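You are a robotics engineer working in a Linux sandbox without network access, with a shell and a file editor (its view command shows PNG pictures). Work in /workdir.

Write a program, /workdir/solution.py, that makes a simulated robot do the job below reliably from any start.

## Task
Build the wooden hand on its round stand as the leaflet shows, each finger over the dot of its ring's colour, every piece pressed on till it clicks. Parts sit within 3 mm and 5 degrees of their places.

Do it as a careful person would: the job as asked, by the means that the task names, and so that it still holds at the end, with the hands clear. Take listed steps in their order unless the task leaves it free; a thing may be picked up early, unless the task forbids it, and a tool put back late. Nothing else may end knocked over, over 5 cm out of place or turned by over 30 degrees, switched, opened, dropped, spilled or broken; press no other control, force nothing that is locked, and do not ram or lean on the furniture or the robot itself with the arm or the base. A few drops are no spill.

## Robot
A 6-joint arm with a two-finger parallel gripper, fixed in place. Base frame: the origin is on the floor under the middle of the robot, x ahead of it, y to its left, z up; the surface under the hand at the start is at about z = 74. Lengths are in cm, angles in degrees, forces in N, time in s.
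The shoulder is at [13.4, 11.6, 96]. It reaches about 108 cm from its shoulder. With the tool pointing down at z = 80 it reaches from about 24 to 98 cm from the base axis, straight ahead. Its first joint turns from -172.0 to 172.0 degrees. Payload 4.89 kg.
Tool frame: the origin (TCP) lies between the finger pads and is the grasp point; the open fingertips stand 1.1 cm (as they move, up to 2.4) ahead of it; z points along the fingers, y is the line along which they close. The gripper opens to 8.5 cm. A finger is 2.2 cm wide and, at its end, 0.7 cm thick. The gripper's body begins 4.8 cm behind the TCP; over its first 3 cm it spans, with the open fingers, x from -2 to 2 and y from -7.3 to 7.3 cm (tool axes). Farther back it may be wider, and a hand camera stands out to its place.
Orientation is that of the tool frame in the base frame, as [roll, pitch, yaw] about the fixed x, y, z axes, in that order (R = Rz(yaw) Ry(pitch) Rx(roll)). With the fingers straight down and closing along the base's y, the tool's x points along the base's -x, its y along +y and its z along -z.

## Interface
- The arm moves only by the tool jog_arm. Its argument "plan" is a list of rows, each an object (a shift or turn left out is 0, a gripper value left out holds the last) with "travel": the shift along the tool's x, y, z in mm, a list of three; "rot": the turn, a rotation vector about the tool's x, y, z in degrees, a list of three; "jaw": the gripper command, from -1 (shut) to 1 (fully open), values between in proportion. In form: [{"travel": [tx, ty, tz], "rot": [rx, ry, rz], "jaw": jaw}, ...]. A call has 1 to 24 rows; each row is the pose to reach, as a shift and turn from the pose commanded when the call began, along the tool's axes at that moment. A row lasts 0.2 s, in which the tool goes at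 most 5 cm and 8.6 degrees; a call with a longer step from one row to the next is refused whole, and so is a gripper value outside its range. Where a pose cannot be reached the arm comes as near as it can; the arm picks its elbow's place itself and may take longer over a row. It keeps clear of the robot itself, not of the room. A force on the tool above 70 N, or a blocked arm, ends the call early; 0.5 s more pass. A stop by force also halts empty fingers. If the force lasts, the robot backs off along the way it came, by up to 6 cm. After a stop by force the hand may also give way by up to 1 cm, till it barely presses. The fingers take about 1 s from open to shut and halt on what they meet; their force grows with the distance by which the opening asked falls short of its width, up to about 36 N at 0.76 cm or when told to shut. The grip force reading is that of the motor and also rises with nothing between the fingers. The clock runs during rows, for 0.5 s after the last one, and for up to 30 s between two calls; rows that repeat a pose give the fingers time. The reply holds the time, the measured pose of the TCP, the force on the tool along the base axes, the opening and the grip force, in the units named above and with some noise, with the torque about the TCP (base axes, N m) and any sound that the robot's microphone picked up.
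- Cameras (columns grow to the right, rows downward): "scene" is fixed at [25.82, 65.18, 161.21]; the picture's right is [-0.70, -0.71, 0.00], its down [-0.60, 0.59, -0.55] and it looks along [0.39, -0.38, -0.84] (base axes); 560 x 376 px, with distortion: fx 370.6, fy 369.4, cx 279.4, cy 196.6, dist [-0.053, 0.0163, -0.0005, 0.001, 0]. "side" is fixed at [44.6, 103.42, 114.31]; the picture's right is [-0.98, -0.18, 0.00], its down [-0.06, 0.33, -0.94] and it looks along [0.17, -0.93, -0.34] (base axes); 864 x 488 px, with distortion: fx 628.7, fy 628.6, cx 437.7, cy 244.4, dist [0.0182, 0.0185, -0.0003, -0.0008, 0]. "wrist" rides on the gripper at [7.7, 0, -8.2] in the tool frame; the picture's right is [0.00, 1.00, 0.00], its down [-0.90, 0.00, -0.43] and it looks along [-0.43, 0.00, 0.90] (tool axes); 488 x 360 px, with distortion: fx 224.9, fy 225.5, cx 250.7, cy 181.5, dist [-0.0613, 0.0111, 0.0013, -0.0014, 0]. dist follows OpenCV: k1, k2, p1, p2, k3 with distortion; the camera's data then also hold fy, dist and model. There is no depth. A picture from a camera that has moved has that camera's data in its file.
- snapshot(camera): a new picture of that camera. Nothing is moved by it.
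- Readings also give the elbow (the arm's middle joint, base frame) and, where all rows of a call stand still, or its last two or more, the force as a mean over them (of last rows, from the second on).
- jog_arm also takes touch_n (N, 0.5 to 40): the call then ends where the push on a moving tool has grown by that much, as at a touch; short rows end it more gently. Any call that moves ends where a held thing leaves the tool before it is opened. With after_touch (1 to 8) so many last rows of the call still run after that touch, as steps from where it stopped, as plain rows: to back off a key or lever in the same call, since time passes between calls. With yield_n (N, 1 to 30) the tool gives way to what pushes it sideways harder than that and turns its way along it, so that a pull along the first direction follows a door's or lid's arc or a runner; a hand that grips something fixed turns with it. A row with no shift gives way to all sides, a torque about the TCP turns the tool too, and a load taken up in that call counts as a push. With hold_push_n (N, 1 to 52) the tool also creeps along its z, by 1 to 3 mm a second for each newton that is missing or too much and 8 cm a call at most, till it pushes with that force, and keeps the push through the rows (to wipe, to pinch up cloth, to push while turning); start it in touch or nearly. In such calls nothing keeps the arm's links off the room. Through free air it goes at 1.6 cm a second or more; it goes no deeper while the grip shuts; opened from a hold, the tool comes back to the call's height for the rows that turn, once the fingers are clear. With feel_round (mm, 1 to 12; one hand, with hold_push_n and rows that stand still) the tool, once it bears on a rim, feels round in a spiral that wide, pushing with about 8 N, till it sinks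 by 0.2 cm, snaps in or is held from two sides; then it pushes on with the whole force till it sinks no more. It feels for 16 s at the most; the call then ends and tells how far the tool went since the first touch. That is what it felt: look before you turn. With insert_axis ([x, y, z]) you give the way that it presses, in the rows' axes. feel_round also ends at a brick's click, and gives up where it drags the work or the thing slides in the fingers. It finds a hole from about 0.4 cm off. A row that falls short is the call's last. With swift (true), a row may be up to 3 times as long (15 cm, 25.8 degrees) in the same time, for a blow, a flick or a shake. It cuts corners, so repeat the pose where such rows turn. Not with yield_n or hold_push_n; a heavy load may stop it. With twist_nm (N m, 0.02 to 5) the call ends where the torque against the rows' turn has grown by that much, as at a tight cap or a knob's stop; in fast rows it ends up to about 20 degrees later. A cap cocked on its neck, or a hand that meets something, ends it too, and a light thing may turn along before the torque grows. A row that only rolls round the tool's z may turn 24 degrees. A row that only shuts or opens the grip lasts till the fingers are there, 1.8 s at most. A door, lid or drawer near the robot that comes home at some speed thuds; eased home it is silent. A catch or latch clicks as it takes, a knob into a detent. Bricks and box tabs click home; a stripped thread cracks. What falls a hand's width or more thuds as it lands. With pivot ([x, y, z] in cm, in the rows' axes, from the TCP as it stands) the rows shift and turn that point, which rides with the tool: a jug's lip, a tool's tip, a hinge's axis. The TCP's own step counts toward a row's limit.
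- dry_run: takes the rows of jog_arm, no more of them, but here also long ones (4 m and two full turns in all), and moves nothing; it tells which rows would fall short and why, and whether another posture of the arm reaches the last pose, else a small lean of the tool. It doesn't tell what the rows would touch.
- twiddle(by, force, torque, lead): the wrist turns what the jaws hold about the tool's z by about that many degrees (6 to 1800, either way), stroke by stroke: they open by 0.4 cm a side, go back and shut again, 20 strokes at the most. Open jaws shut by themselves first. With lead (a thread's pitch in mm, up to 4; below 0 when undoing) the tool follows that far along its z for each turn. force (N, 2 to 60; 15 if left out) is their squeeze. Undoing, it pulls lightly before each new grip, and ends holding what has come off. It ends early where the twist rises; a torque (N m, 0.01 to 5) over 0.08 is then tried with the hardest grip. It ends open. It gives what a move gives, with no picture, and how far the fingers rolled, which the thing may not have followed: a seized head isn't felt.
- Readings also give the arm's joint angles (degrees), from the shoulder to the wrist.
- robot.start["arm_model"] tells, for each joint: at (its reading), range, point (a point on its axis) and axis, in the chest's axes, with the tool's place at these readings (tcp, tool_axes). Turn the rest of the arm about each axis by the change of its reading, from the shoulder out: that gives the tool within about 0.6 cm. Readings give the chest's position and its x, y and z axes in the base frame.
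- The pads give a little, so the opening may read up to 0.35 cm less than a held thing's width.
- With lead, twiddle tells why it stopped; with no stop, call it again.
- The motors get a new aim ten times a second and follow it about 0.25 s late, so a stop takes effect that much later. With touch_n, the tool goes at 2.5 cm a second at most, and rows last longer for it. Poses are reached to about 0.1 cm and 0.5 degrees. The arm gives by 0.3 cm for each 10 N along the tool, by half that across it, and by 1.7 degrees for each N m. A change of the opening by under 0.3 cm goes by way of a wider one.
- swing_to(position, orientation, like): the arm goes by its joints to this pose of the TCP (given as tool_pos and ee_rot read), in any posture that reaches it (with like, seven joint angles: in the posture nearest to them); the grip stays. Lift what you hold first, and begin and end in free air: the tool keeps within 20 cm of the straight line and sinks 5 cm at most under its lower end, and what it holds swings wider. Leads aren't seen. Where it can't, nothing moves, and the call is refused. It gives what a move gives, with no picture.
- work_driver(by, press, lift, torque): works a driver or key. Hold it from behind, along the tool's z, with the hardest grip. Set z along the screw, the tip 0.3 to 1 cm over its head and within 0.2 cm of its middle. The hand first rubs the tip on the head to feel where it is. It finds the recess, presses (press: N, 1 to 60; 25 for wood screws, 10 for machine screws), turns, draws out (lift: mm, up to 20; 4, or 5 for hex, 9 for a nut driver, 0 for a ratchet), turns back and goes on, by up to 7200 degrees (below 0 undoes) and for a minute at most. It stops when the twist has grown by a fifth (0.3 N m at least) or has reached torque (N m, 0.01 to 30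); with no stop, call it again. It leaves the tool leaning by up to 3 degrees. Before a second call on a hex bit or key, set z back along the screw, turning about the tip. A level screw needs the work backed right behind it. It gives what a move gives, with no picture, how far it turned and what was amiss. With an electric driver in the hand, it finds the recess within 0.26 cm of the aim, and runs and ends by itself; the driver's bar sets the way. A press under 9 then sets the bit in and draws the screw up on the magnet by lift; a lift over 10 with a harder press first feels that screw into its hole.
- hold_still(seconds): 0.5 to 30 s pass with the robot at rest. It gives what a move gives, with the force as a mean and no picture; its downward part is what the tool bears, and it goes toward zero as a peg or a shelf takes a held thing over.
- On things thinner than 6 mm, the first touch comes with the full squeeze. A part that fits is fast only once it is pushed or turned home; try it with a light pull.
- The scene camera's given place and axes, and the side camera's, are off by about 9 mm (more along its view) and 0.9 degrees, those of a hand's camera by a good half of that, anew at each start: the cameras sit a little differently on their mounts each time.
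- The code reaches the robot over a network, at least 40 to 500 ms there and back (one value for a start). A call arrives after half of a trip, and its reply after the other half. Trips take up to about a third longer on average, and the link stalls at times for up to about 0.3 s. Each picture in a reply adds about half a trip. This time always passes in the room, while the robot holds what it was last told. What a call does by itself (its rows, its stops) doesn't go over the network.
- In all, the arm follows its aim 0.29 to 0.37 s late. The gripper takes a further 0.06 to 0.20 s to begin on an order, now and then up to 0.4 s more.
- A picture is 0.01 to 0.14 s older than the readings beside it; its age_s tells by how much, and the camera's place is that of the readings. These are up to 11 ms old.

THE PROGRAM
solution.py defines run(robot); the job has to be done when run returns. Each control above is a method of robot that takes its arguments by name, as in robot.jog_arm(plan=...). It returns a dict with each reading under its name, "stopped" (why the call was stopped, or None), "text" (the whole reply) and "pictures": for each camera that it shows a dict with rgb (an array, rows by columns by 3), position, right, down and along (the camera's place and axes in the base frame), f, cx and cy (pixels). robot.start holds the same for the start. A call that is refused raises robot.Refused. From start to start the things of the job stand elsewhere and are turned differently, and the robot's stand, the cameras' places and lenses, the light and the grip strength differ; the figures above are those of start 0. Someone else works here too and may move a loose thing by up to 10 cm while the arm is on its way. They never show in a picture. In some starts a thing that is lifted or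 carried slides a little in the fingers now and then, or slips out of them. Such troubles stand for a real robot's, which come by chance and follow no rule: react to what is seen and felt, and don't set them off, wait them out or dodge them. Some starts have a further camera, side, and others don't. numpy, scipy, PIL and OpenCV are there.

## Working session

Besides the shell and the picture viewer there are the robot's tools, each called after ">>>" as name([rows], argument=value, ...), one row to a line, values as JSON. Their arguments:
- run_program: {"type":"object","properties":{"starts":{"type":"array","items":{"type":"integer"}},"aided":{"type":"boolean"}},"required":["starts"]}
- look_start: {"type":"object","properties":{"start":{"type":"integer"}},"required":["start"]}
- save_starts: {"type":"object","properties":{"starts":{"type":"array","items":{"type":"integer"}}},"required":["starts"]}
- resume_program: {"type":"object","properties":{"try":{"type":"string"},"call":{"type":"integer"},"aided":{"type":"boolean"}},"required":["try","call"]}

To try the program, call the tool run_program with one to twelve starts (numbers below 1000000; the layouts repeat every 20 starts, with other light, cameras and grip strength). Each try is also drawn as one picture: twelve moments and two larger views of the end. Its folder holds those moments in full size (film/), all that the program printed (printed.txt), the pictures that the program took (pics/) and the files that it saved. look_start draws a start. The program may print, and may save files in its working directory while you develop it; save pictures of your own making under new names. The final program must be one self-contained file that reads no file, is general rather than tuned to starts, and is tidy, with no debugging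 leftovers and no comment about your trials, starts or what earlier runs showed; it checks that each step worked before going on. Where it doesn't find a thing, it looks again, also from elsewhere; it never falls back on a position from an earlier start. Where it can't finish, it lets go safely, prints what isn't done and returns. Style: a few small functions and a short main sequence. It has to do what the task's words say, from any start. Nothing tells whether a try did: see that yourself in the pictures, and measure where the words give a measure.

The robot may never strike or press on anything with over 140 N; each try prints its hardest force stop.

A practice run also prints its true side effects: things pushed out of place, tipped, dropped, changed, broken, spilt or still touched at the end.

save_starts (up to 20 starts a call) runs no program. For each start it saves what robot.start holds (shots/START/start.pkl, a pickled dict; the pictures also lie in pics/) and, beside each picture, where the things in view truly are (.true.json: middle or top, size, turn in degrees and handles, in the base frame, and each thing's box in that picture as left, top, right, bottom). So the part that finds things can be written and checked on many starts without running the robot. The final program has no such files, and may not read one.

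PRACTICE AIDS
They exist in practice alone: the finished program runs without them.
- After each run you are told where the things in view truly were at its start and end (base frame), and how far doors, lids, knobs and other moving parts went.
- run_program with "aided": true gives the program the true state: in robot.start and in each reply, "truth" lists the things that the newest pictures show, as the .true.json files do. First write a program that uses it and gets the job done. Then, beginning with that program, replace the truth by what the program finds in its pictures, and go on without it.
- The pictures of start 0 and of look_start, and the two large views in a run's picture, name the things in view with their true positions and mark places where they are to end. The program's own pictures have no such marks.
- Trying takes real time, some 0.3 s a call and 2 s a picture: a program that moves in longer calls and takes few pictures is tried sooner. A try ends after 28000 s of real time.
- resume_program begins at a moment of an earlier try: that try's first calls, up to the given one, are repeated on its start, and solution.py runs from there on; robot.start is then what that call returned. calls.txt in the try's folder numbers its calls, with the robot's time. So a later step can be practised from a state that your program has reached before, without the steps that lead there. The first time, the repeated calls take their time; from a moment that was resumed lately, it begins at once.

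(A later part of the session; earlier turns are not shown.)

```bash
cd /workdir; ls; ls src dev; wc -l src/*; cat dev/build.sh; cat src/a_geo.py src/b_parts.py src/c_arm.py
```

```text
__pycache__
dev
pics
runs
shots
solution.py
src
start0
v
dev:
build.sh
data.py
geo.py
lib0.py
mont.py
off.py
t1.py
t2.py
t3.py
t4.py
t5.py
t_cal.py
t_carve.py
t_col.py
t_col2.py
t_dbg.py
t_ik.py
t_plan.py
t_rec.py
t_ring.py
t_shape.py
tail_dev.py
tail_gather.py

src:
a_geo.py
b_parts.py
c_arm.py
d_vision.py
e_site.py
f_rig.py
g_plan.py
h_act.py
   87 src/a_geo.py
   70 src/b_parts.py
  130 src/c_arm.py
  168 src/d_vision.py
  149 src/e_site.py
  157 src/f_rig.py
  115 src/g_plan.py
  160 src/h_act.py
 1036 total
#!/bin/bash
cd /workdir
if [ "$1" = clean ]; then cat src/[a-y]_*.py | grep -v '#DEV' > solution.py; else cat src/[a-y]_*.py dev/tail_dev.py > solution.py; fi
python3 -m py_compile solution.py && wc -l solution.py
"""Build the wooden hand on its round stand.

Lengths are in cm and angles in degrees. A pose is a 4x4 matrix in the base frame.
A part's own frame sits at the mouth of its hole, z up, with the thumb's side at -x.
"""
from copy import copy
from dataclasses import dataclass
from functools import lru_cache
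from itertools import permutations, product

import cv2
import numpy as np
from numpy.linalg import inv, norm
from scipy import ndimage
from scipy.spatial import ConvexHull, cKDTree
from scipy.spatial.transform import Rotation


class Trouble(Exception):
    """A step did not work; the message says what was seen or felt."""


# ---------------------------------------------------------------- geometry

def frame(at=(0, 0, 0), roll=0, pitch=0, yaw=0):
    pose = np.eye(4)
    pose[:3, :3] = Rotation.from_euler("xyz", [roll, pitch, yaw], degrees=True).as_matrix()
    pose[:3, 3] = at
    return pose


def apply(pose, points):
    return np.asarray(points) @ pose[:3, :3].T + pose[:3, 3]


def placed(pose, pieces):
    return [apply(pose, piece) for piece in pieces]


def nudged(pose, step):
    """The pose shifted by step[:3] and turned about its origin by step[3:] (radians)."""
    out = pose.copy()
    out[:3, :3] = cv2.Rodrigues(np.array(step[3:], float))[0] @ pose[:3, :3]
    out[:3, 3] += step[:3]
    return out


def step_between(a, b):
    return np.r_[b[:3, 3] - a[:3, 3], Rotation.from_matrix(b[:3, :3] @ a[:3, :3].T).as_rotvec()]


def raised(pose, height):
    return nudged(pose, [0, 0, height, 0, 0, 0])


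def heading(vector):
    return np.degrees(np.arctan2(vector[1], vector[0]))


def angle(a, b):
    return np.degrees(np.arctan2(norm(np.cross(a, b)), np.dot(a, b)))


def lathe(*profile, x=0.0, sides=24):
    turn = np.arange(sides) * 2 * np.pi / sides
    return np.vstack([np.c_[x + r * np.cos(turn), r * np.sin(turn), np.full(sides, z)] for r, z in profile])


def box(xs, ys, zs):
    return np.array(list(product(xs, ys, zs)), float)


def slab(half, *outline):
    return np.array([(x, y, z) for x, z in outline for y in (-half, half)], float)


def skin(pieces, spacing):
    """Points all over the surface of some convex pieces."""
    points = list(pieces)
    for piece in pieces:
        ticks = [np.linspace(a, b, int((b - a) / spacing) + 2) for a, b in zip(piece.min(0), piece.max(0))]
        grid, faces = box(*ticks), ConvexHull(piece).equations
        depth = (grid @ faces[:, :3].T + faces[:, 3]).max(1)
        points.append(grid[(depth < 1e-6) & (depth > -0.8 * spacing)])
    return np.vstack(points)


# ---------------------------------------------------------------- the kit

TABLE_HEIGHT, BOARD_SIZE, BOARD_THICK = 74, np.array([30, 80]), 0.8
STAND_RADIUS, STAND_HEIGHT, WRIST_TOP, RING_TOP = 5.5, 1.8, 4.7, 1.08
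PALM_TOP, FINGER_PINS, THUMB_PIN, DOT_HEIGHT = 7.2, (-2.85, -0.95, 0.95, 2.85), (-5.1, 2.3), 6.25
TINTS = {"red": (0.75, -0.12), "green": (-0.42, -0.42), "blue": (-0.12, 0.35), "black": (0.1, -0.06),
         "wood": (0.25, -0.3)}  # log(red / green), log(blue / green)
UPRIGHT, ON_SIDE, ON_FACE = [frame()], [frame(pitch=90)], [frame(roll=90), frame(roll=-90)]


@dataclass
class Hold:
    """Where the pads meet a part, the line they close along, and the tool's leans about that line."""
    contact: tuple
    width: float
    yaw: float
    depths: tuple
    tilts: tuple = (0, 15, -15, 30, -30, -45, -60, -70, -90)
    seating_tilts: tuple = ()


@dataclass(eq=False)
class Part:
    """Convex pieces of wood and of trim (rings, pins), the ways it can rest and the ways to hold it."""
    name: str
    wood: list
    trim: list
    rests: list = ()
    holds: list = ()
    round: bool = False
    colour: str = "wood"

    def __post_init__(self):
        self.points = skin(self.wood + self.trim, 0.25)
        self.middle = skin(self.wood, 0.25).mean(0)


def pin(x, z, length=1.0):
    return lathe((0.25, z), (0.25, z + length), x=x, sides=8)


def finger(colour, length):
    low, high, top = 0.39 * length, 0.68 * length, length + 0.15
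    wood = [lathe((0.77, RING_TOP), (0.77, low - 0.05)), lathe((0.7, low + 0.35), (0.7, high - 0.05)),
            lathe((0.63, high + 0.35), (0.63, top - 0.75), (0.5, top - 0.3), (0.28, top - 0.08), (0.05, top))]
    hold = Hold((0, 0, 3), 1.5, 0, (1.3, 1.8, 2.05, 2.25, 2.45), seating_tilts=(0,))
    return Part(f"{colour}-ringed finger", wood, [lathe((0.8, 0), (0.8, RING_TOP))],
                UPRIGHT + ON_SIDE, [hold], True, colour)


STAND = Part("stand", [lathe((5.5, -0.4), (5.45, -0.3), sides=64)], [lathe((5.5, -1.8), (5.5, 0)), pin(0, 0, 1.2)])
WRIST = Part("wrist", [lathe((2.29, 0.1), (2.14, 2.05), (1.89, 3.45), sides=32), lathe((1.68, 3.6), (1.35, 4.7))],
             [pin(0, WRIST_TOP, 1.2)], UPRIGHT + [frame(pitch=97)],
             [Hold((0, 0, 1.8), 4.4, 0, (1.0, 1.7), seating_tilts=(0, 15, -15)),
              Hold((0, 0, 4.1), 2.95, 0, (2.0,), (0,), (0,))], True)
PALM = Part("palm", [slab(1.17, (-1.83, 0.14), (1.83, 0.14), (3.69, 3.07), (3.69, 7.2), (-3.69, 7.2), (-3.69, 2.3)),
                     slab(1.17, (-1.83, 0.14), (1.83, 0.14), (-3.69, 2.34), (-5.94, 2.34), (-5.94, 1.7))],
            [pin(x, PALM_TOP) for x in FINGER_PINS] + [pin(*THUMB_PIN)], UPRIGHT + ON_FACE + ON_SIDE,
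            [Hold((x, 0, 4.6), 2.4, yaw, (0.8, 1.9), seating_tilts=(0, 15, -15)) for x in (0, -2, 2) for yaw in (0, 180)]
            + [Hold((0, 0, 5.2), 7.4, yaw, (0.7, 1.0, 1.3), (-45, -60, -70, -90)) for yaw in (90, -90)])
THUMB_TIP = lathe((0.82, 0.3), (0.81, 1.93), (0.7, 2.53), (0.4, 2.97), (0.05, 3.13))
THUMB = Part("thumb", [lathe((0.86, 0.08), (0.9, 2.12)), apply(frame((0, 0, 2.54), pitch=-27.5), THUMB_TIP)],
             [], UPRIGHT + ON_FACE,
             [Hold((-0.5, 0, 2.3), 1.75, 0, (1.3,), (20, 10, 0, -15, -30, -60), (20, 10)),
              Hold((-0.5, 0, 2.3), 1.75, 180, (1.3,), (-35, -15, 0, 15, 30, -60), (-35,))]
             + [Hold((0, 0, 1.3), 1.75, yaw, (1.8, 2.0, 2.2, 2.4), (-55, -62, -90)) for yaw in (90, -90)])
FINGERS = [finger("black", 7.5), finger("green", 6.9), finger("red", 6.6), finger("blue", 5.3)]
LEAFLET_ORDER = [WRIST, PALM, *FINGERS, THUMB]


# ---------------------------------------------------------------- the arm

OPEN = 8.5


def pad_tip(gap):
    """How far the fingertips stand ahead of the TCP at this opening."""
    return np.sqrt(5.7 ** 2 - (gap / 2 - 0.62) ** 2) - 3.3


def gripper_fingers(gap):
    tip, y = pad_tip(gap), gap / 2
    pad = np.vstack([box((-1.1, 1.1), (y, y + 0.75), (tip, tip - 3.8)), box((-0.8, 0.8), [y + 1.5], [tip - 3.8])])
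    link = np.vstack([box((-1.95, 1.95), (y + 0.2, y + 3), [tip - 3.8]), box((-1.95, 1.95), (y / 2, y + 3), [-5])])
    return [pad, pad * [1, -1, 1], link, link * [1, -1, 1]]


GRIPPER_BODY = [box((-2.4, 2.4), (-7.6, 7.6), (-10, -4.7)), box((-5.8, 7), (-4.2, 4.2), (-13.5, -7.4)),
                box((5.8, 11), (-2.3, 2.3), (-12.5, -7.1)), lathe((4.4, -20), (4.4, -10))]


@lru_cache
def body_points():
    return skin(GRIPPER_BODY, 1.0)


@lru_cache
def gripper_points(gap):
    return np.vstack([skin(gripper_fingers(gap), 0.4), body_points()])


class Arm:
    """Kinematics, moves and the readings that come back from them."""

    def __init__(self, robot):
        self.robot, model = robot, robot.start["arm_model"]
        chest = frame(robot.start["chest position"])
        chest[:3, :3] = np.transpose(robot.start["chest axes"])
        self.joints = [k for k, (low, high) in enumerate(model["range"]) if high > low]
        self.limits = np.array(model["range"])[self.joints]
        self.points = apply(chest, model["point"])[self.joints]
        self.axes = np.array(model["axis"])[self.joints] @ chest[:3, :3].T
        self.heard = ""
        self.read(robot.start)
        self.home, self.home_pose, self.aim = self.angles, self.pose, self.pose

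    def read(self, reply):
        self.pose = frame(reply["tool_pos"], *reply["ee_rot"])
        self.angles = np.array(reply["joint angles"])[self.joints]
        self.gap, self.force = reply["finger_gap"], np.array(reply["wrist_force"])
        self.heard += " ".join(line for line in reply["text"].splitlines() if "heard" in line)

    def forward(self, angles):
        """The tool's pose, and a point and the axis of each joint."""
        moved, points, axes = np.eye(4), [], []
        for point, axis, turn in zip(self.points, self.axes, np.radians(angles - self.home)):
            points.append(apply(moved, point))
            axes.append(moved[:3, :3] @ axis)
            joint = nudged(np.eye(4), np.r_[0, 0, 0, axis * turn])
            joint[:3, 3] = point - joint[:3, :3] @ point
            moved = moved @ joint
        return moved @ self.home_pose, np.array(points), np.array(axes)

    def solve(self, pose):
        """Joint angles for a pose in the arm's usual posture, or None if it is out of reach."""
        angles, weight = self.home.copy(), np.array([1, 1, 1, 25, 25, 25])
        swing = heading(pose[:3, 3] - self.points[0]) - heading(self.home_pose[:3, 3] - self.points[0])
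        angles[0] += swing
        angles[5] += swing - heading(pose[:3, 1]) + heading(self.home_pose[:3, 1])
        for _ in range(20):
            now, points, axes = self.forward(angles)
            error = step_between(now, pose) * weight
            if norm(error) < 0.02:
                angles[5] = (angles[5] + 180) % 360 - 180
                within = (angles > self.limits[:, 0] + 4).all() and (angles < self.limits[:, 1] - 4).all()
                return angles if within and angles[2] > 18 and 20 < abs(angles[4]) < 160 else None
            jacobian = np.c_[np.cross(axes, now[:3, 3] - points), axes] * weight
            turn = np.degrees(np.linalg.solve(jacobian @ jacobian.T + np.eye(6), jacobian @ error))
            angles += turn / max(1, abs(turn).max() / 25)
        return None

    def underside(self, angles):
        """Points under the forearm and the wrist's housings."""
        tool, points, _ = self.forward(angles)
        knots = [*points[2:5], apply(tool, [0, 0, -24])]
        spine = np.vstack([np.linspace(a, b, int(norm(b - a) / 2) + 2) for a, b in zip(knots, knots[1:])])
        ball = lathe((2, -6.3), (4.2, -5), (6.3, -2), sides=10)
        return (spine[:, None] + ball).reshape(-1, 3)

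    def jog(self, rows, **options):
        reply = self.robot.jog_arm(plan=rows, **options)
        self.read(reply)
        if reply["stopped"] or "hold_push_n" in options:
            self.aim = self.pose
        return reply["stopped"]

    def follow(self, poses, stride=4.0, **options):
        """Go through the poses in straight lines; returns why the arm stopped early, or None."""
        path = [self.aim]
        for pose in poses:
            start, step = path[-1], step_between(path[-1], pose)
            count = int(max(norm(step[:3]) / stride, np.degrees(norm(step[3:])) / 8)) + 1
            path += [nudged(start, step * k / count) for k in range(1, count + 1)]
        for first in range(1, len(path), 21):
            steps = [step_between(np.eye(4), inv(path[first - 1]) @ pose) for pose in path[first:first + 21]]
            rows = [{"travel": (s[:3] * 10).tolist(), "rot": np.degrees(s[3:]).tolist()} for s in steps]
            stopped = self.jog(rows + rows[-1:] * 3, **options)
            if stopped:
                return stopped
        miss = step_between(path[-1], self.pose)
        self.aim = nudged(path[-1], miss * 0.25) if norm(miss[:3]) < 0.5 else self.pose
        return None

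    def move(self, poses, **options):
        stopped = self.follow(poses, **options)
        if stopped:
            raise Trouble(f"the move stopped early: {stopped}")

    def settle(self, pose):
        """Creep to a pose by the readings."""
        for _ in range(4):
            miss = step_between(self.pose, pose)
            if norm(miss[:2]) < 0.04:
                break
            self.move([nudged(self.aim, 0.7 * miss)])

    def grip(self, gap):
        self.jog([{"jaw": float(np.clip(2 * gap / OPEN - 1, -1, 1))}])
```

```bash
cd /workdir; cat src/d_vision.py src/e_site.py
```

```text
# ---------------------------------------------------------------- pictures

def camera_pose(picture):
    pose = frame(picture["position"])
    pose[:3, :3] = Rotation.from_matrix(np.c_[picture["right"], picture["down"], picture["along"]]).as_matrix()
    return pose


def sample(image, pixels):
    pixels = pixels.astype(np.float32)
    return cv2.remap(image, pixels[..., 0], pixels[..., 1], cv2.INTER_LINEAR)


class View:
    """An undistorted picture. `fix` is the camera's mounting error, shared by all of its pictures."""

    def __init__(self, picture, fix, screens=()):
        self.given, self.fix = camera_pose(picture), fix
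        self.focal, self.centre = np.array([picture["f"], picture["fy"]]), np.array([picture["cx"], picture["cy"]])
        lens = np.r_[np.c_[np.diag(self.focal), self.centre], [[0, 0, 1]]]
        size = picture["rgb"].shape[1::-1]
        maps = cv2.initUndistortRectifyMap(lens, np.array(picture["dist"], float), None, lens, size, cv2.CV_32FC1)
        self.rgb = cv2.GaussianBlur(cv2.remap(picture["rgb"].astype(np.float32), *maps, cv2.INTER_CUBIC), (0, 0), 0.6)
        r, g, b = cv2.split(self.rgb)
        self.tones = np.dstack([r - b, r - g, (r + g + b) / 6])
        self.warmth = (r - b) / (r + 12)
        glare = np.clip((r - 220) / 20, 0, 1)
        tan = np.minimum(self.warmth, 2.8 * (g - b) / (r + 12))
        self.wood = np.clip((tan - 0.29 + 0.09 * glare) / 0.08, 0.9 * glare - 1, 1)
        self.yellowness = (g - b) / np.maximum(r - b, 10)
        self.clear = np.pad(np.ones((size[1] - 6, size[0] - 6), np.float32), 3) * ~self.covered(screens)

    @property
    def pose(self):
        return self.given @ self.fix

    def project(self, points):
        seen = apply(inv(self.pose), points)
        return seen[..., :2] / np.maximum(seen[..., 2:], 0.5) * self.focal + self.centre

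    def covered(self, pieces):
        mask = np.zeros(self.wood.shape, np.uint8)
        for piece in pieces:
            cv2.fillConvexPoly(mask, cv2.convexHull(self.project(piece).round().astype(np.int32)), 1)
        return mask > 0

    def apart_from(self, stand, pieces=()):
        """This view with the stand's redder wood taken as background and some other pieces blanked out."""
        view, disc = copy(self), self.covered([] if stand is None else placed(stand, STAND.trim[:1]))
        bare = disc & (self.wood > 0.5) & (self.clear > 0)
        if bare.any():
            paler = (self.yellowness - np.percentile(self.yellowness[bare], 25) - 0.06) / 0.03
            near = ndimage.binary_dilation(disc, iterations=2)
            view.wood = np.where(near, np.clip(paler, -1, self.wood), self.wood).astype(np.float32)
        view.clear = self.clear * ~self.covered(pieces)
        return view

    def read(self, image, points):
        """The image's values at a grid of points in space; NaN where they are hidden or out of the picture."""
        pixels = self.project(points)
        return np.where(sample(self.clear, pixels) > 0.99, sample(image, pixels), np.nan)

    def outline(self, pieces, spacing=2.5):
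        """The joint silhouette of convex pieces: points, their pixels, outward normals, and the share in sight."""
        rows, hulls = [], []
        for index, piece in enumerate(pieces):
            pixels = self.project(piece)
            order = cv2.convexHull(pixels.astype(np.float32), returnPoints=False)[:, 0]
            loop = np.c_[piece, pixels][np.r_[order, order[0]]]
            edges = np.diff(loop, axis=0)
            lengths = norm(edges[:, 3:], axis=1) + 1e-9
            normals = edges[:, [4, 3]] * [1, -1] / lengths[:, None]
            ends = np.cumsum(lengths)
            along = np.linspace(0, ends[-1], int(np.clip(ends[-1] / spacing, 8, 300)), endpoint=False)
            k = np.searchsorted(ends, along)
            points = loop[k + 1] - edges[k] * ((ends[k] - along) / lengths[k])[:, None]
            rows.append(np.c_[points, normals[k], np.full(len(k), index)])
            hulls.append((normals, (normals * loop[1:, 3:]).sum(1)))
        rows = np.vstack(rows)
        for index, (normals, offsets) in enumerate(hulls):
            rows = rows[(rows[:, 7] == index) | (((rows[:, 3:5] + rows[:, 5:7]) @ normals.T - offsets).max(1) > 0.3)]
        shown = sample(self.clear, rows[None, :, 3:5])[0] > 0.99
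        return rows[shown, :3], self.project(rows[shown, :3]), rows[shown, 5:7], shown.mean()

    def edges(self, pixels, normals, reach):
        """How far along each normal the wood ends, and how clearly (0 to 1)."""
        steps = np.arange(-reach - 3, reach + 3.1, 0.5)
        lines = pixels[:, None] + normals[:, None] * steps[:, None]
        tones, wood = sample(self.tones, lines), np.cumsum(sample(self.wood, lines), axis=1)
        change = norm(tones[:, 6:-4] - tones[:, 4:-6], axis=2)
        drop = (2 * wood[:, 5:-5] - wood[:, :-10] - wood[:, 10:]) / 10
        steps = steps[5:-5]
        merit = np.sqrt(change) * np.clip(0.35 + drop, 0.05, 1) * np.exp(-0.5 * (steps / (reach + 1)) ** 2)
        best, rows = merit[:, 1:-1].argmax(1) + 1, np.arange(len(pixels))
        for _ in range(2):
            best = np.clip(best + change[rows[:, None], best[:, None] + [-1, 0, 1]].argmax(1) - 1, 1, len(steps) - 2)
        before, peak, after = (change[rows, best + k] for k in (-1, 0, 1))
        offset = steps[best] + np.clip(0.25 * (after - before) / (2 * peak - before - after + 1e-6), -0.5, 0.5)
        return offset, np.clip(peak / 8 - 0.25, 0, 1) * np.clip(0.5 + drop[rows, best], 0.1, 1)


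def fit(pieces, pose, views, give, reaches=(6, 4, 3, 2, 2, 2)):
    """Pull a shape's outline onto the edges in the views; returns its pose and the share of outline that matches.

    `give` holds the expected errors of the pose (3 shifts, 3 turns) and, if wanted, those of the camera's mounting.
    """
    give = np.r_[give * (6 if len(give) == 1 else 1), [1e-6] * 6][:12] * np.radians([57.3, 57.3, 57.3, 1, 1, 1] * 2)
    moved, match = np.zeros(12), 0.0
    for reach in reaches:
        rows, offsets, weights, shown = [], [], [], 0
        for view in views:
            points, pixels, normals, share = view.outline(placed(pose, pieces))
            shown += share
            if len(points):
                seen = apply(inv(view.pose), points)
                slope = np.c_[normals, -(normals * seen[:, :2]).sum(1) / seen[:, 2]] * view.focal[0] / seen[:, 2:]
                push = slope @ view.pose[:3, :3].T
                rows.append(np.c_[push, np.cross(points - pose[:3, 3], push), -slope, -np.cross(seen, slope)])
                offset, clarity = view.edges(pixels, normals, reach)
                offsets.append(offset)
                weights.append(clarity)
        if not rows:
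            return pose, 0.0
        rows, offsets, clarity = np.vstack(rows), np.concatenate(offsets), np.concatenate(weights)
        step = np.zeros(12)
        for width in (reach / 2, reach / 3, reach / 4):
            weight = clarity / (1 + ((offsets - rows @ step) / width) ** 2) / reach ** 2
            step = np.linalg.solve(rows.T * weight @ rows + np.diag(give ** -2.0), rows.T * weight @ offsets - moved / give ** 2)
        moved += step
        pose = nudged(pose, step[:6])
        views[0].fix[:] = views[0].fix @ nudged(np.eye(4), step[6:])
        match = np.mean(clarity * np.exp(-0.5 * (offsets - rows @ step) ** 2)) * min(1, 4 * shown / len(views))
    return pose, match


def tint_errors(views, pose, points, normals):
    """How far the colour at some points of a surface is from each known tint."""
    points, normals, colours = apply(pose, points), normals @ pose[:3, :3].T, [np.full((1, 3), 128.0)]
    for view in views:
        sight = view.pose[:3, 3] - points
        facing = (sight * normals).sum(1) > 0.3 * norm(sight, axis=1) * norm(normals, axis=1)
        shown = facing & np.isfinite(view.read(view.wood, points[None])[0])
        colours.append(sample(view.rgb, view.project(points[None]))[0][shown])
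    r, g, b = np.log(np.median(np.vstack(colours), axis=0).clip(0) + 10)
    return {name: norm(np.subtract((r - g, b - g), tint)) for name, tint in TINTS.items()}


def fit_loose(part, pose, views):
    """A free part's pose near a guess, and how well its outline and its ring's colour agree with the views."""
    pose, match = fit(part.wood, pose, views, [1, 1, 0.5, 10, 10, 20], (8, 6, 4, 3, 2, 2))
    if part in FINGERS:
        ring = lathe((0.8, 0.5), (0.8, 0.65))
        errors = tint_errors(views, pose, ring, ring * [1, 1, 0])
        match *= max(0.4, 1 - 2 * (errors[part.colour] - min(errors.values())))
    return pose, match


def read_dots(views, palm):
    """The finger pin that belongs to each ring colour."""
    errors = []
    for x in FINGER_PINS:
        dot = box((x - 0.1, x + 0.1), (-1.2, 1.2), (DOT_HEIGHT - 0.1, DOT_HEIGHT + 0.1))
        errors.append(tint_errors(views, palm, dot, dot * [0, 1, 0]))
    orders = permutations(part.colour for part in FINGERS)
    order = min(orders, key=lambda colours: sum(error[colour] for error, colour in zip(errors, colours)))
    return dict(zip(order, FINGER_PINS)), sum(error[colour] for error, colour in zip(errors, order))


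# ---------------------------------------------------------------- the table and what is on it

VOXEL, NOTHING = 0.4, np.empty((0, 3))


class Site:
    """The board (at table height, x towards the leaflet), the hand (top of the stand) and the loose parts."""

    def __init__(self, board):
        self.board, self.hand = board, board @ frame((0, 0, BOARD_THICK + STAND_HEIGHT), yaw=-90)
        self.built, self.loose, self.pins = [], {}, {}
        self.clutter, self.blocked = NOTHING, []

    def seat(self, part):
        """A part's place in the hand's frame."""
        if part in FINGERS:
            return frame((self.pins[part.colour], 0, WRIST_TOP + PALM_TOP))
        if part is THUMB:
            return frame((THUMB_PIN[0], 0, WRIST_TOP + THUMB_PIN[1]))
        return frame((0, 0, WRIST_TOP if part is PALM else 0))

    def hand_pieces(self, parts):
        return [piece for part in parts for piece in placed(self.seat(part), part.wood)]

    def hand_points(self):
        return np.vstack([apply(self.hand @ self.seat(part), part.points) for part in [STAND, *self.built]])

    def ground(self, points):
        """The height of the table, the board or the stand under each point."""
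        on_board = (abs(apply(inv(self.board), points)[..., :2]) < BOARD_SIZE / 2).all(-1)
        on_stand = norm(points[..., :2] - self.hand[:2, 3], axis=-1) < STAND_RADIUS
        return np.where(on_stand, self.hand[2, 3], self.board[2, 3] + BOARD_THICK * on_board)

    def terrain(self, margin, skip=None, hand=True, clutter=True, ceiling=0):
        """A function that gives the least headroom of some points over the things here, widened by a margin."""
        points = [apply(pose, part.points) for part, pose in self.loose.items() if part is not skip]
        points = np.vstack([NOTHING] + points + [self.clutter] * clutter + [self.hand_points()] * hand)

        def cells(where):
            return tuple(((where[:, :2] - self.board[:2, 3]) * 4 + 320).astype(int).clip(0, 639).T)

        tops = np.full((640, 640), self.board[2, 3] + ceiling, np.float32)
        np.maximum.at(tops, cells(points), points[:, 2])
        tops = cv2.dilate(tops, cv2.getStructuringElement(cv2.MORPH_ELLIPSE, (2 * round(4 * margin) + 1,) * 2))

        def headroom(where):
            behind = apply(inv(self.board), where)[:, 0] - BOARD_SIZE[0] / 2
            leaflet = self.board[2, 3] + np.clip((behind - 1) * 1.4, 0, 28)
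            return (where[:, 2] - np.max([tops[cells(where)], self.ground(where), leaflet], axis=0)).min()

        return headroom


def plan_grid(height):
    xs, ys = np.arange(15, 125, 0.25), np.arange(-70, 110, 0.25)
    return box(xs, ys, [height]).reshape(len(xs), len(ys), 3)


def average(layers):
    return np.nansum(layers, 0) / np.maximum(np.isfinite(layers).sum(0), 1)


def find_board(views, table):
    """The pose of the largest blue patch on the table, and whether it is the whole board."""
    grid = plan_grid(table + BOARD_THICK)
    blue = average([view.read(np.clip(-0.4 - 20 * view.warmth, -1, 1), grid) for view in views]) > 0.1
    patches, count = ndimage.label(cv2.morphologyEx(blue.astype(np.uint8), cv2.MORPH_OPEN, np.ones((9, 9))))
    if not count:
        return None, False
    patch = grid[patches == 1 + np.bincount(patches.ravel())[1:].argmax()]
    middle, size, yaw = cv2.minAreaRect(patch[:, :2].astype(np.float32))
    yaw = (yaw + 90 * (size[0] > size[1]) + 90) % 180 - 90
    return frame((*middle, table), yaw=yaw), abs(np.sort(size) - BOARD_SIZE).max() < 4


def find_stand(site, views):
    """The hand's pose moved to the round patch of wood that is on or by the board."""
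    grid = plan_grid(site.hand[2, 3] - 0.3)
    wood = average([view.read(view.wood, grid) for view in views]).astype(np.float32)
    radius = np.hypot(*np.mgrid[-30:31, -30:31]) / 4
    disc, rim = radius < STAND_RADIUS - 0.4, abs(radius - STAND_RADIUS - 1.2) < 0.7
    likeness = cv2.filter2D(wood, -1, disc / disc.sum() - rim / rim.sum())
    likeness[(abs(apply(inv(site.board), grid)[..., :2]) > BOARD_SIZE / 2 + 2).any(-1)] = -2
    hand = site.hand.copy()
    hand[:2, 3] = grid.reshape(-1, 3)[likeness.argmax(), :2]
    return hand


def carve(site, views, middle, extent):
    """Voxels over the ground around a point, and which of them look like wood in nearly every view."""
    ticks = [np.arange(-half, half, VOXEL) for half in extent] + [np.arange(VOXEL / 2, 10, VOXEL)]
    grid = box(*ticks).reshape(*map(len, ticks), 3) + [*middle[:2], 0]
    grid[..., 2] += site.ground(grid[:, :, :1])
    votes = np.array([view.read(view.wood, grid.reshape(len(grid), -1, 3)) for view in views])
    ayes, noes = (np.nansum((sign * votes).clip(0, 1), 0).reshape(grid.shape[:3]) for sign in (1, -1))
    before_leaflet = apply(inv(site.board), grid)[..., 0] < BOARD_SIZE[0] / 2 + 6
    return grid, (ayes >= 1.5) & (noes < 0.25 * ayes) & before_leaflet


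@lru_cache
def templates(part):
    """For each way that a part can rest: its pose over a foot voxel, and the voxels in it and just beside it."""
    found = []
    for rest, yaw in product(part.rests, range(0, 360, 20)):
        if yaw and part.round and rest is UPRIGHT[0]:
            continue
        pose = frame(yaw=yaw) @ rest
        pose[:3, 3] -= [*apply(pose, part.middle * [0, 0, 1])[:2], apply(pose, part.points)[:, 2].min()]
        solid = np.zeros((48, 48, 25), bool)
        solid[tuple((apply(pose, skin(part.wood, 0.3)) / VOXEL + [24.5, 24.5, 0]).astype(int).clip(0, [47, 47, 24]).T)] = True
        gap = ndimage.distance_transform_edt(~ndimage.binary_fill_holes(solid))
        inside, beside = np.argwhere(solid) - [24, 24, 0], np.argwhere((gap > 1) & (gap < 2.5)) - [24, 24, 0]
        found.append((pose, *(cells[::len(cells) // 100 + 1] for cells in (inside, beside))))
    return found


def guesses(part, grid, solid, count=12):
    """The resting poses of a part that agree best with the wooden voxels."""
    lean, feet = np.pad(solid, ((24, 24), (24, 24), (0, 0))), np.argwhere(solid[..., :7].any(2))
    full, strides, ranked = ndimage.binary_dilation(lean), np.array(lean.strides), []
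    starts = (feet + 24) @ strides[:2]
    for pose, inside, beside in templates(part):
        merit = full.ravel()[starts[:, None] + inside @ strides].mean(1) - lean.ravel()[starts[:, None] + beside @ strides].mean(1)
        while len(merit) and merit.max() > 0.3:
            foot = feet[merit.argmax()]
            ranked.append((merit.max(), nudged(pose, [*(grid[(*foot, 0)] - [0, 0, VOXEL / 2]), 0, 0, 0])))
            merit[norm(feet - foot, axis=1) < 8] = 0
    return [pose for _, pose in sorted(ranked, key=lambda guess: -guess[0])[:count]]


def recognise(site, views, middle, extent, least):
    """The loose parts in an area, as {part: pose}, and the wood there that none of them explains."""
    views = [view.apart_from(site.hand, placed(site.hand, site.hand_pieces(site.built))) for view in views]
    grid, solid = carve(site, views, middle, extent)
    taken, found, fits = site.hand_points(), {}, []
    solid[solid] = cKDTree(taken).query(grid[solid])[0] > 0.5
    for part in [part for part in LEAFLET_ORDER if part not in site.built]:
        known = [site.loose[part]] if part in site.loose else []
        fits += [(part, *fit_loose(part, pose, views)) for pose in known + guesses(part, grid, solid)]
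    for part, pose, match in sorted(fits, key=lambda entry: -entry[2]):
        points = apply(pose, part.points)
        if match > least and part not in found and np.mean(cKDTree(taken).query(points)[0] < 0.25) < 0.3:
            found[part], taken = pose, np.vstack([taken, points])
            note('seen', part.name, match, pose) #DEV
    standing = np.cumprod(ndimage.binary_dilation(solid, iterations=2), axis=2) > 0
    rest = grid[solid & standing]
    return found, rest[cKDTree(taken).query(rest)[0] > 1.5]
```

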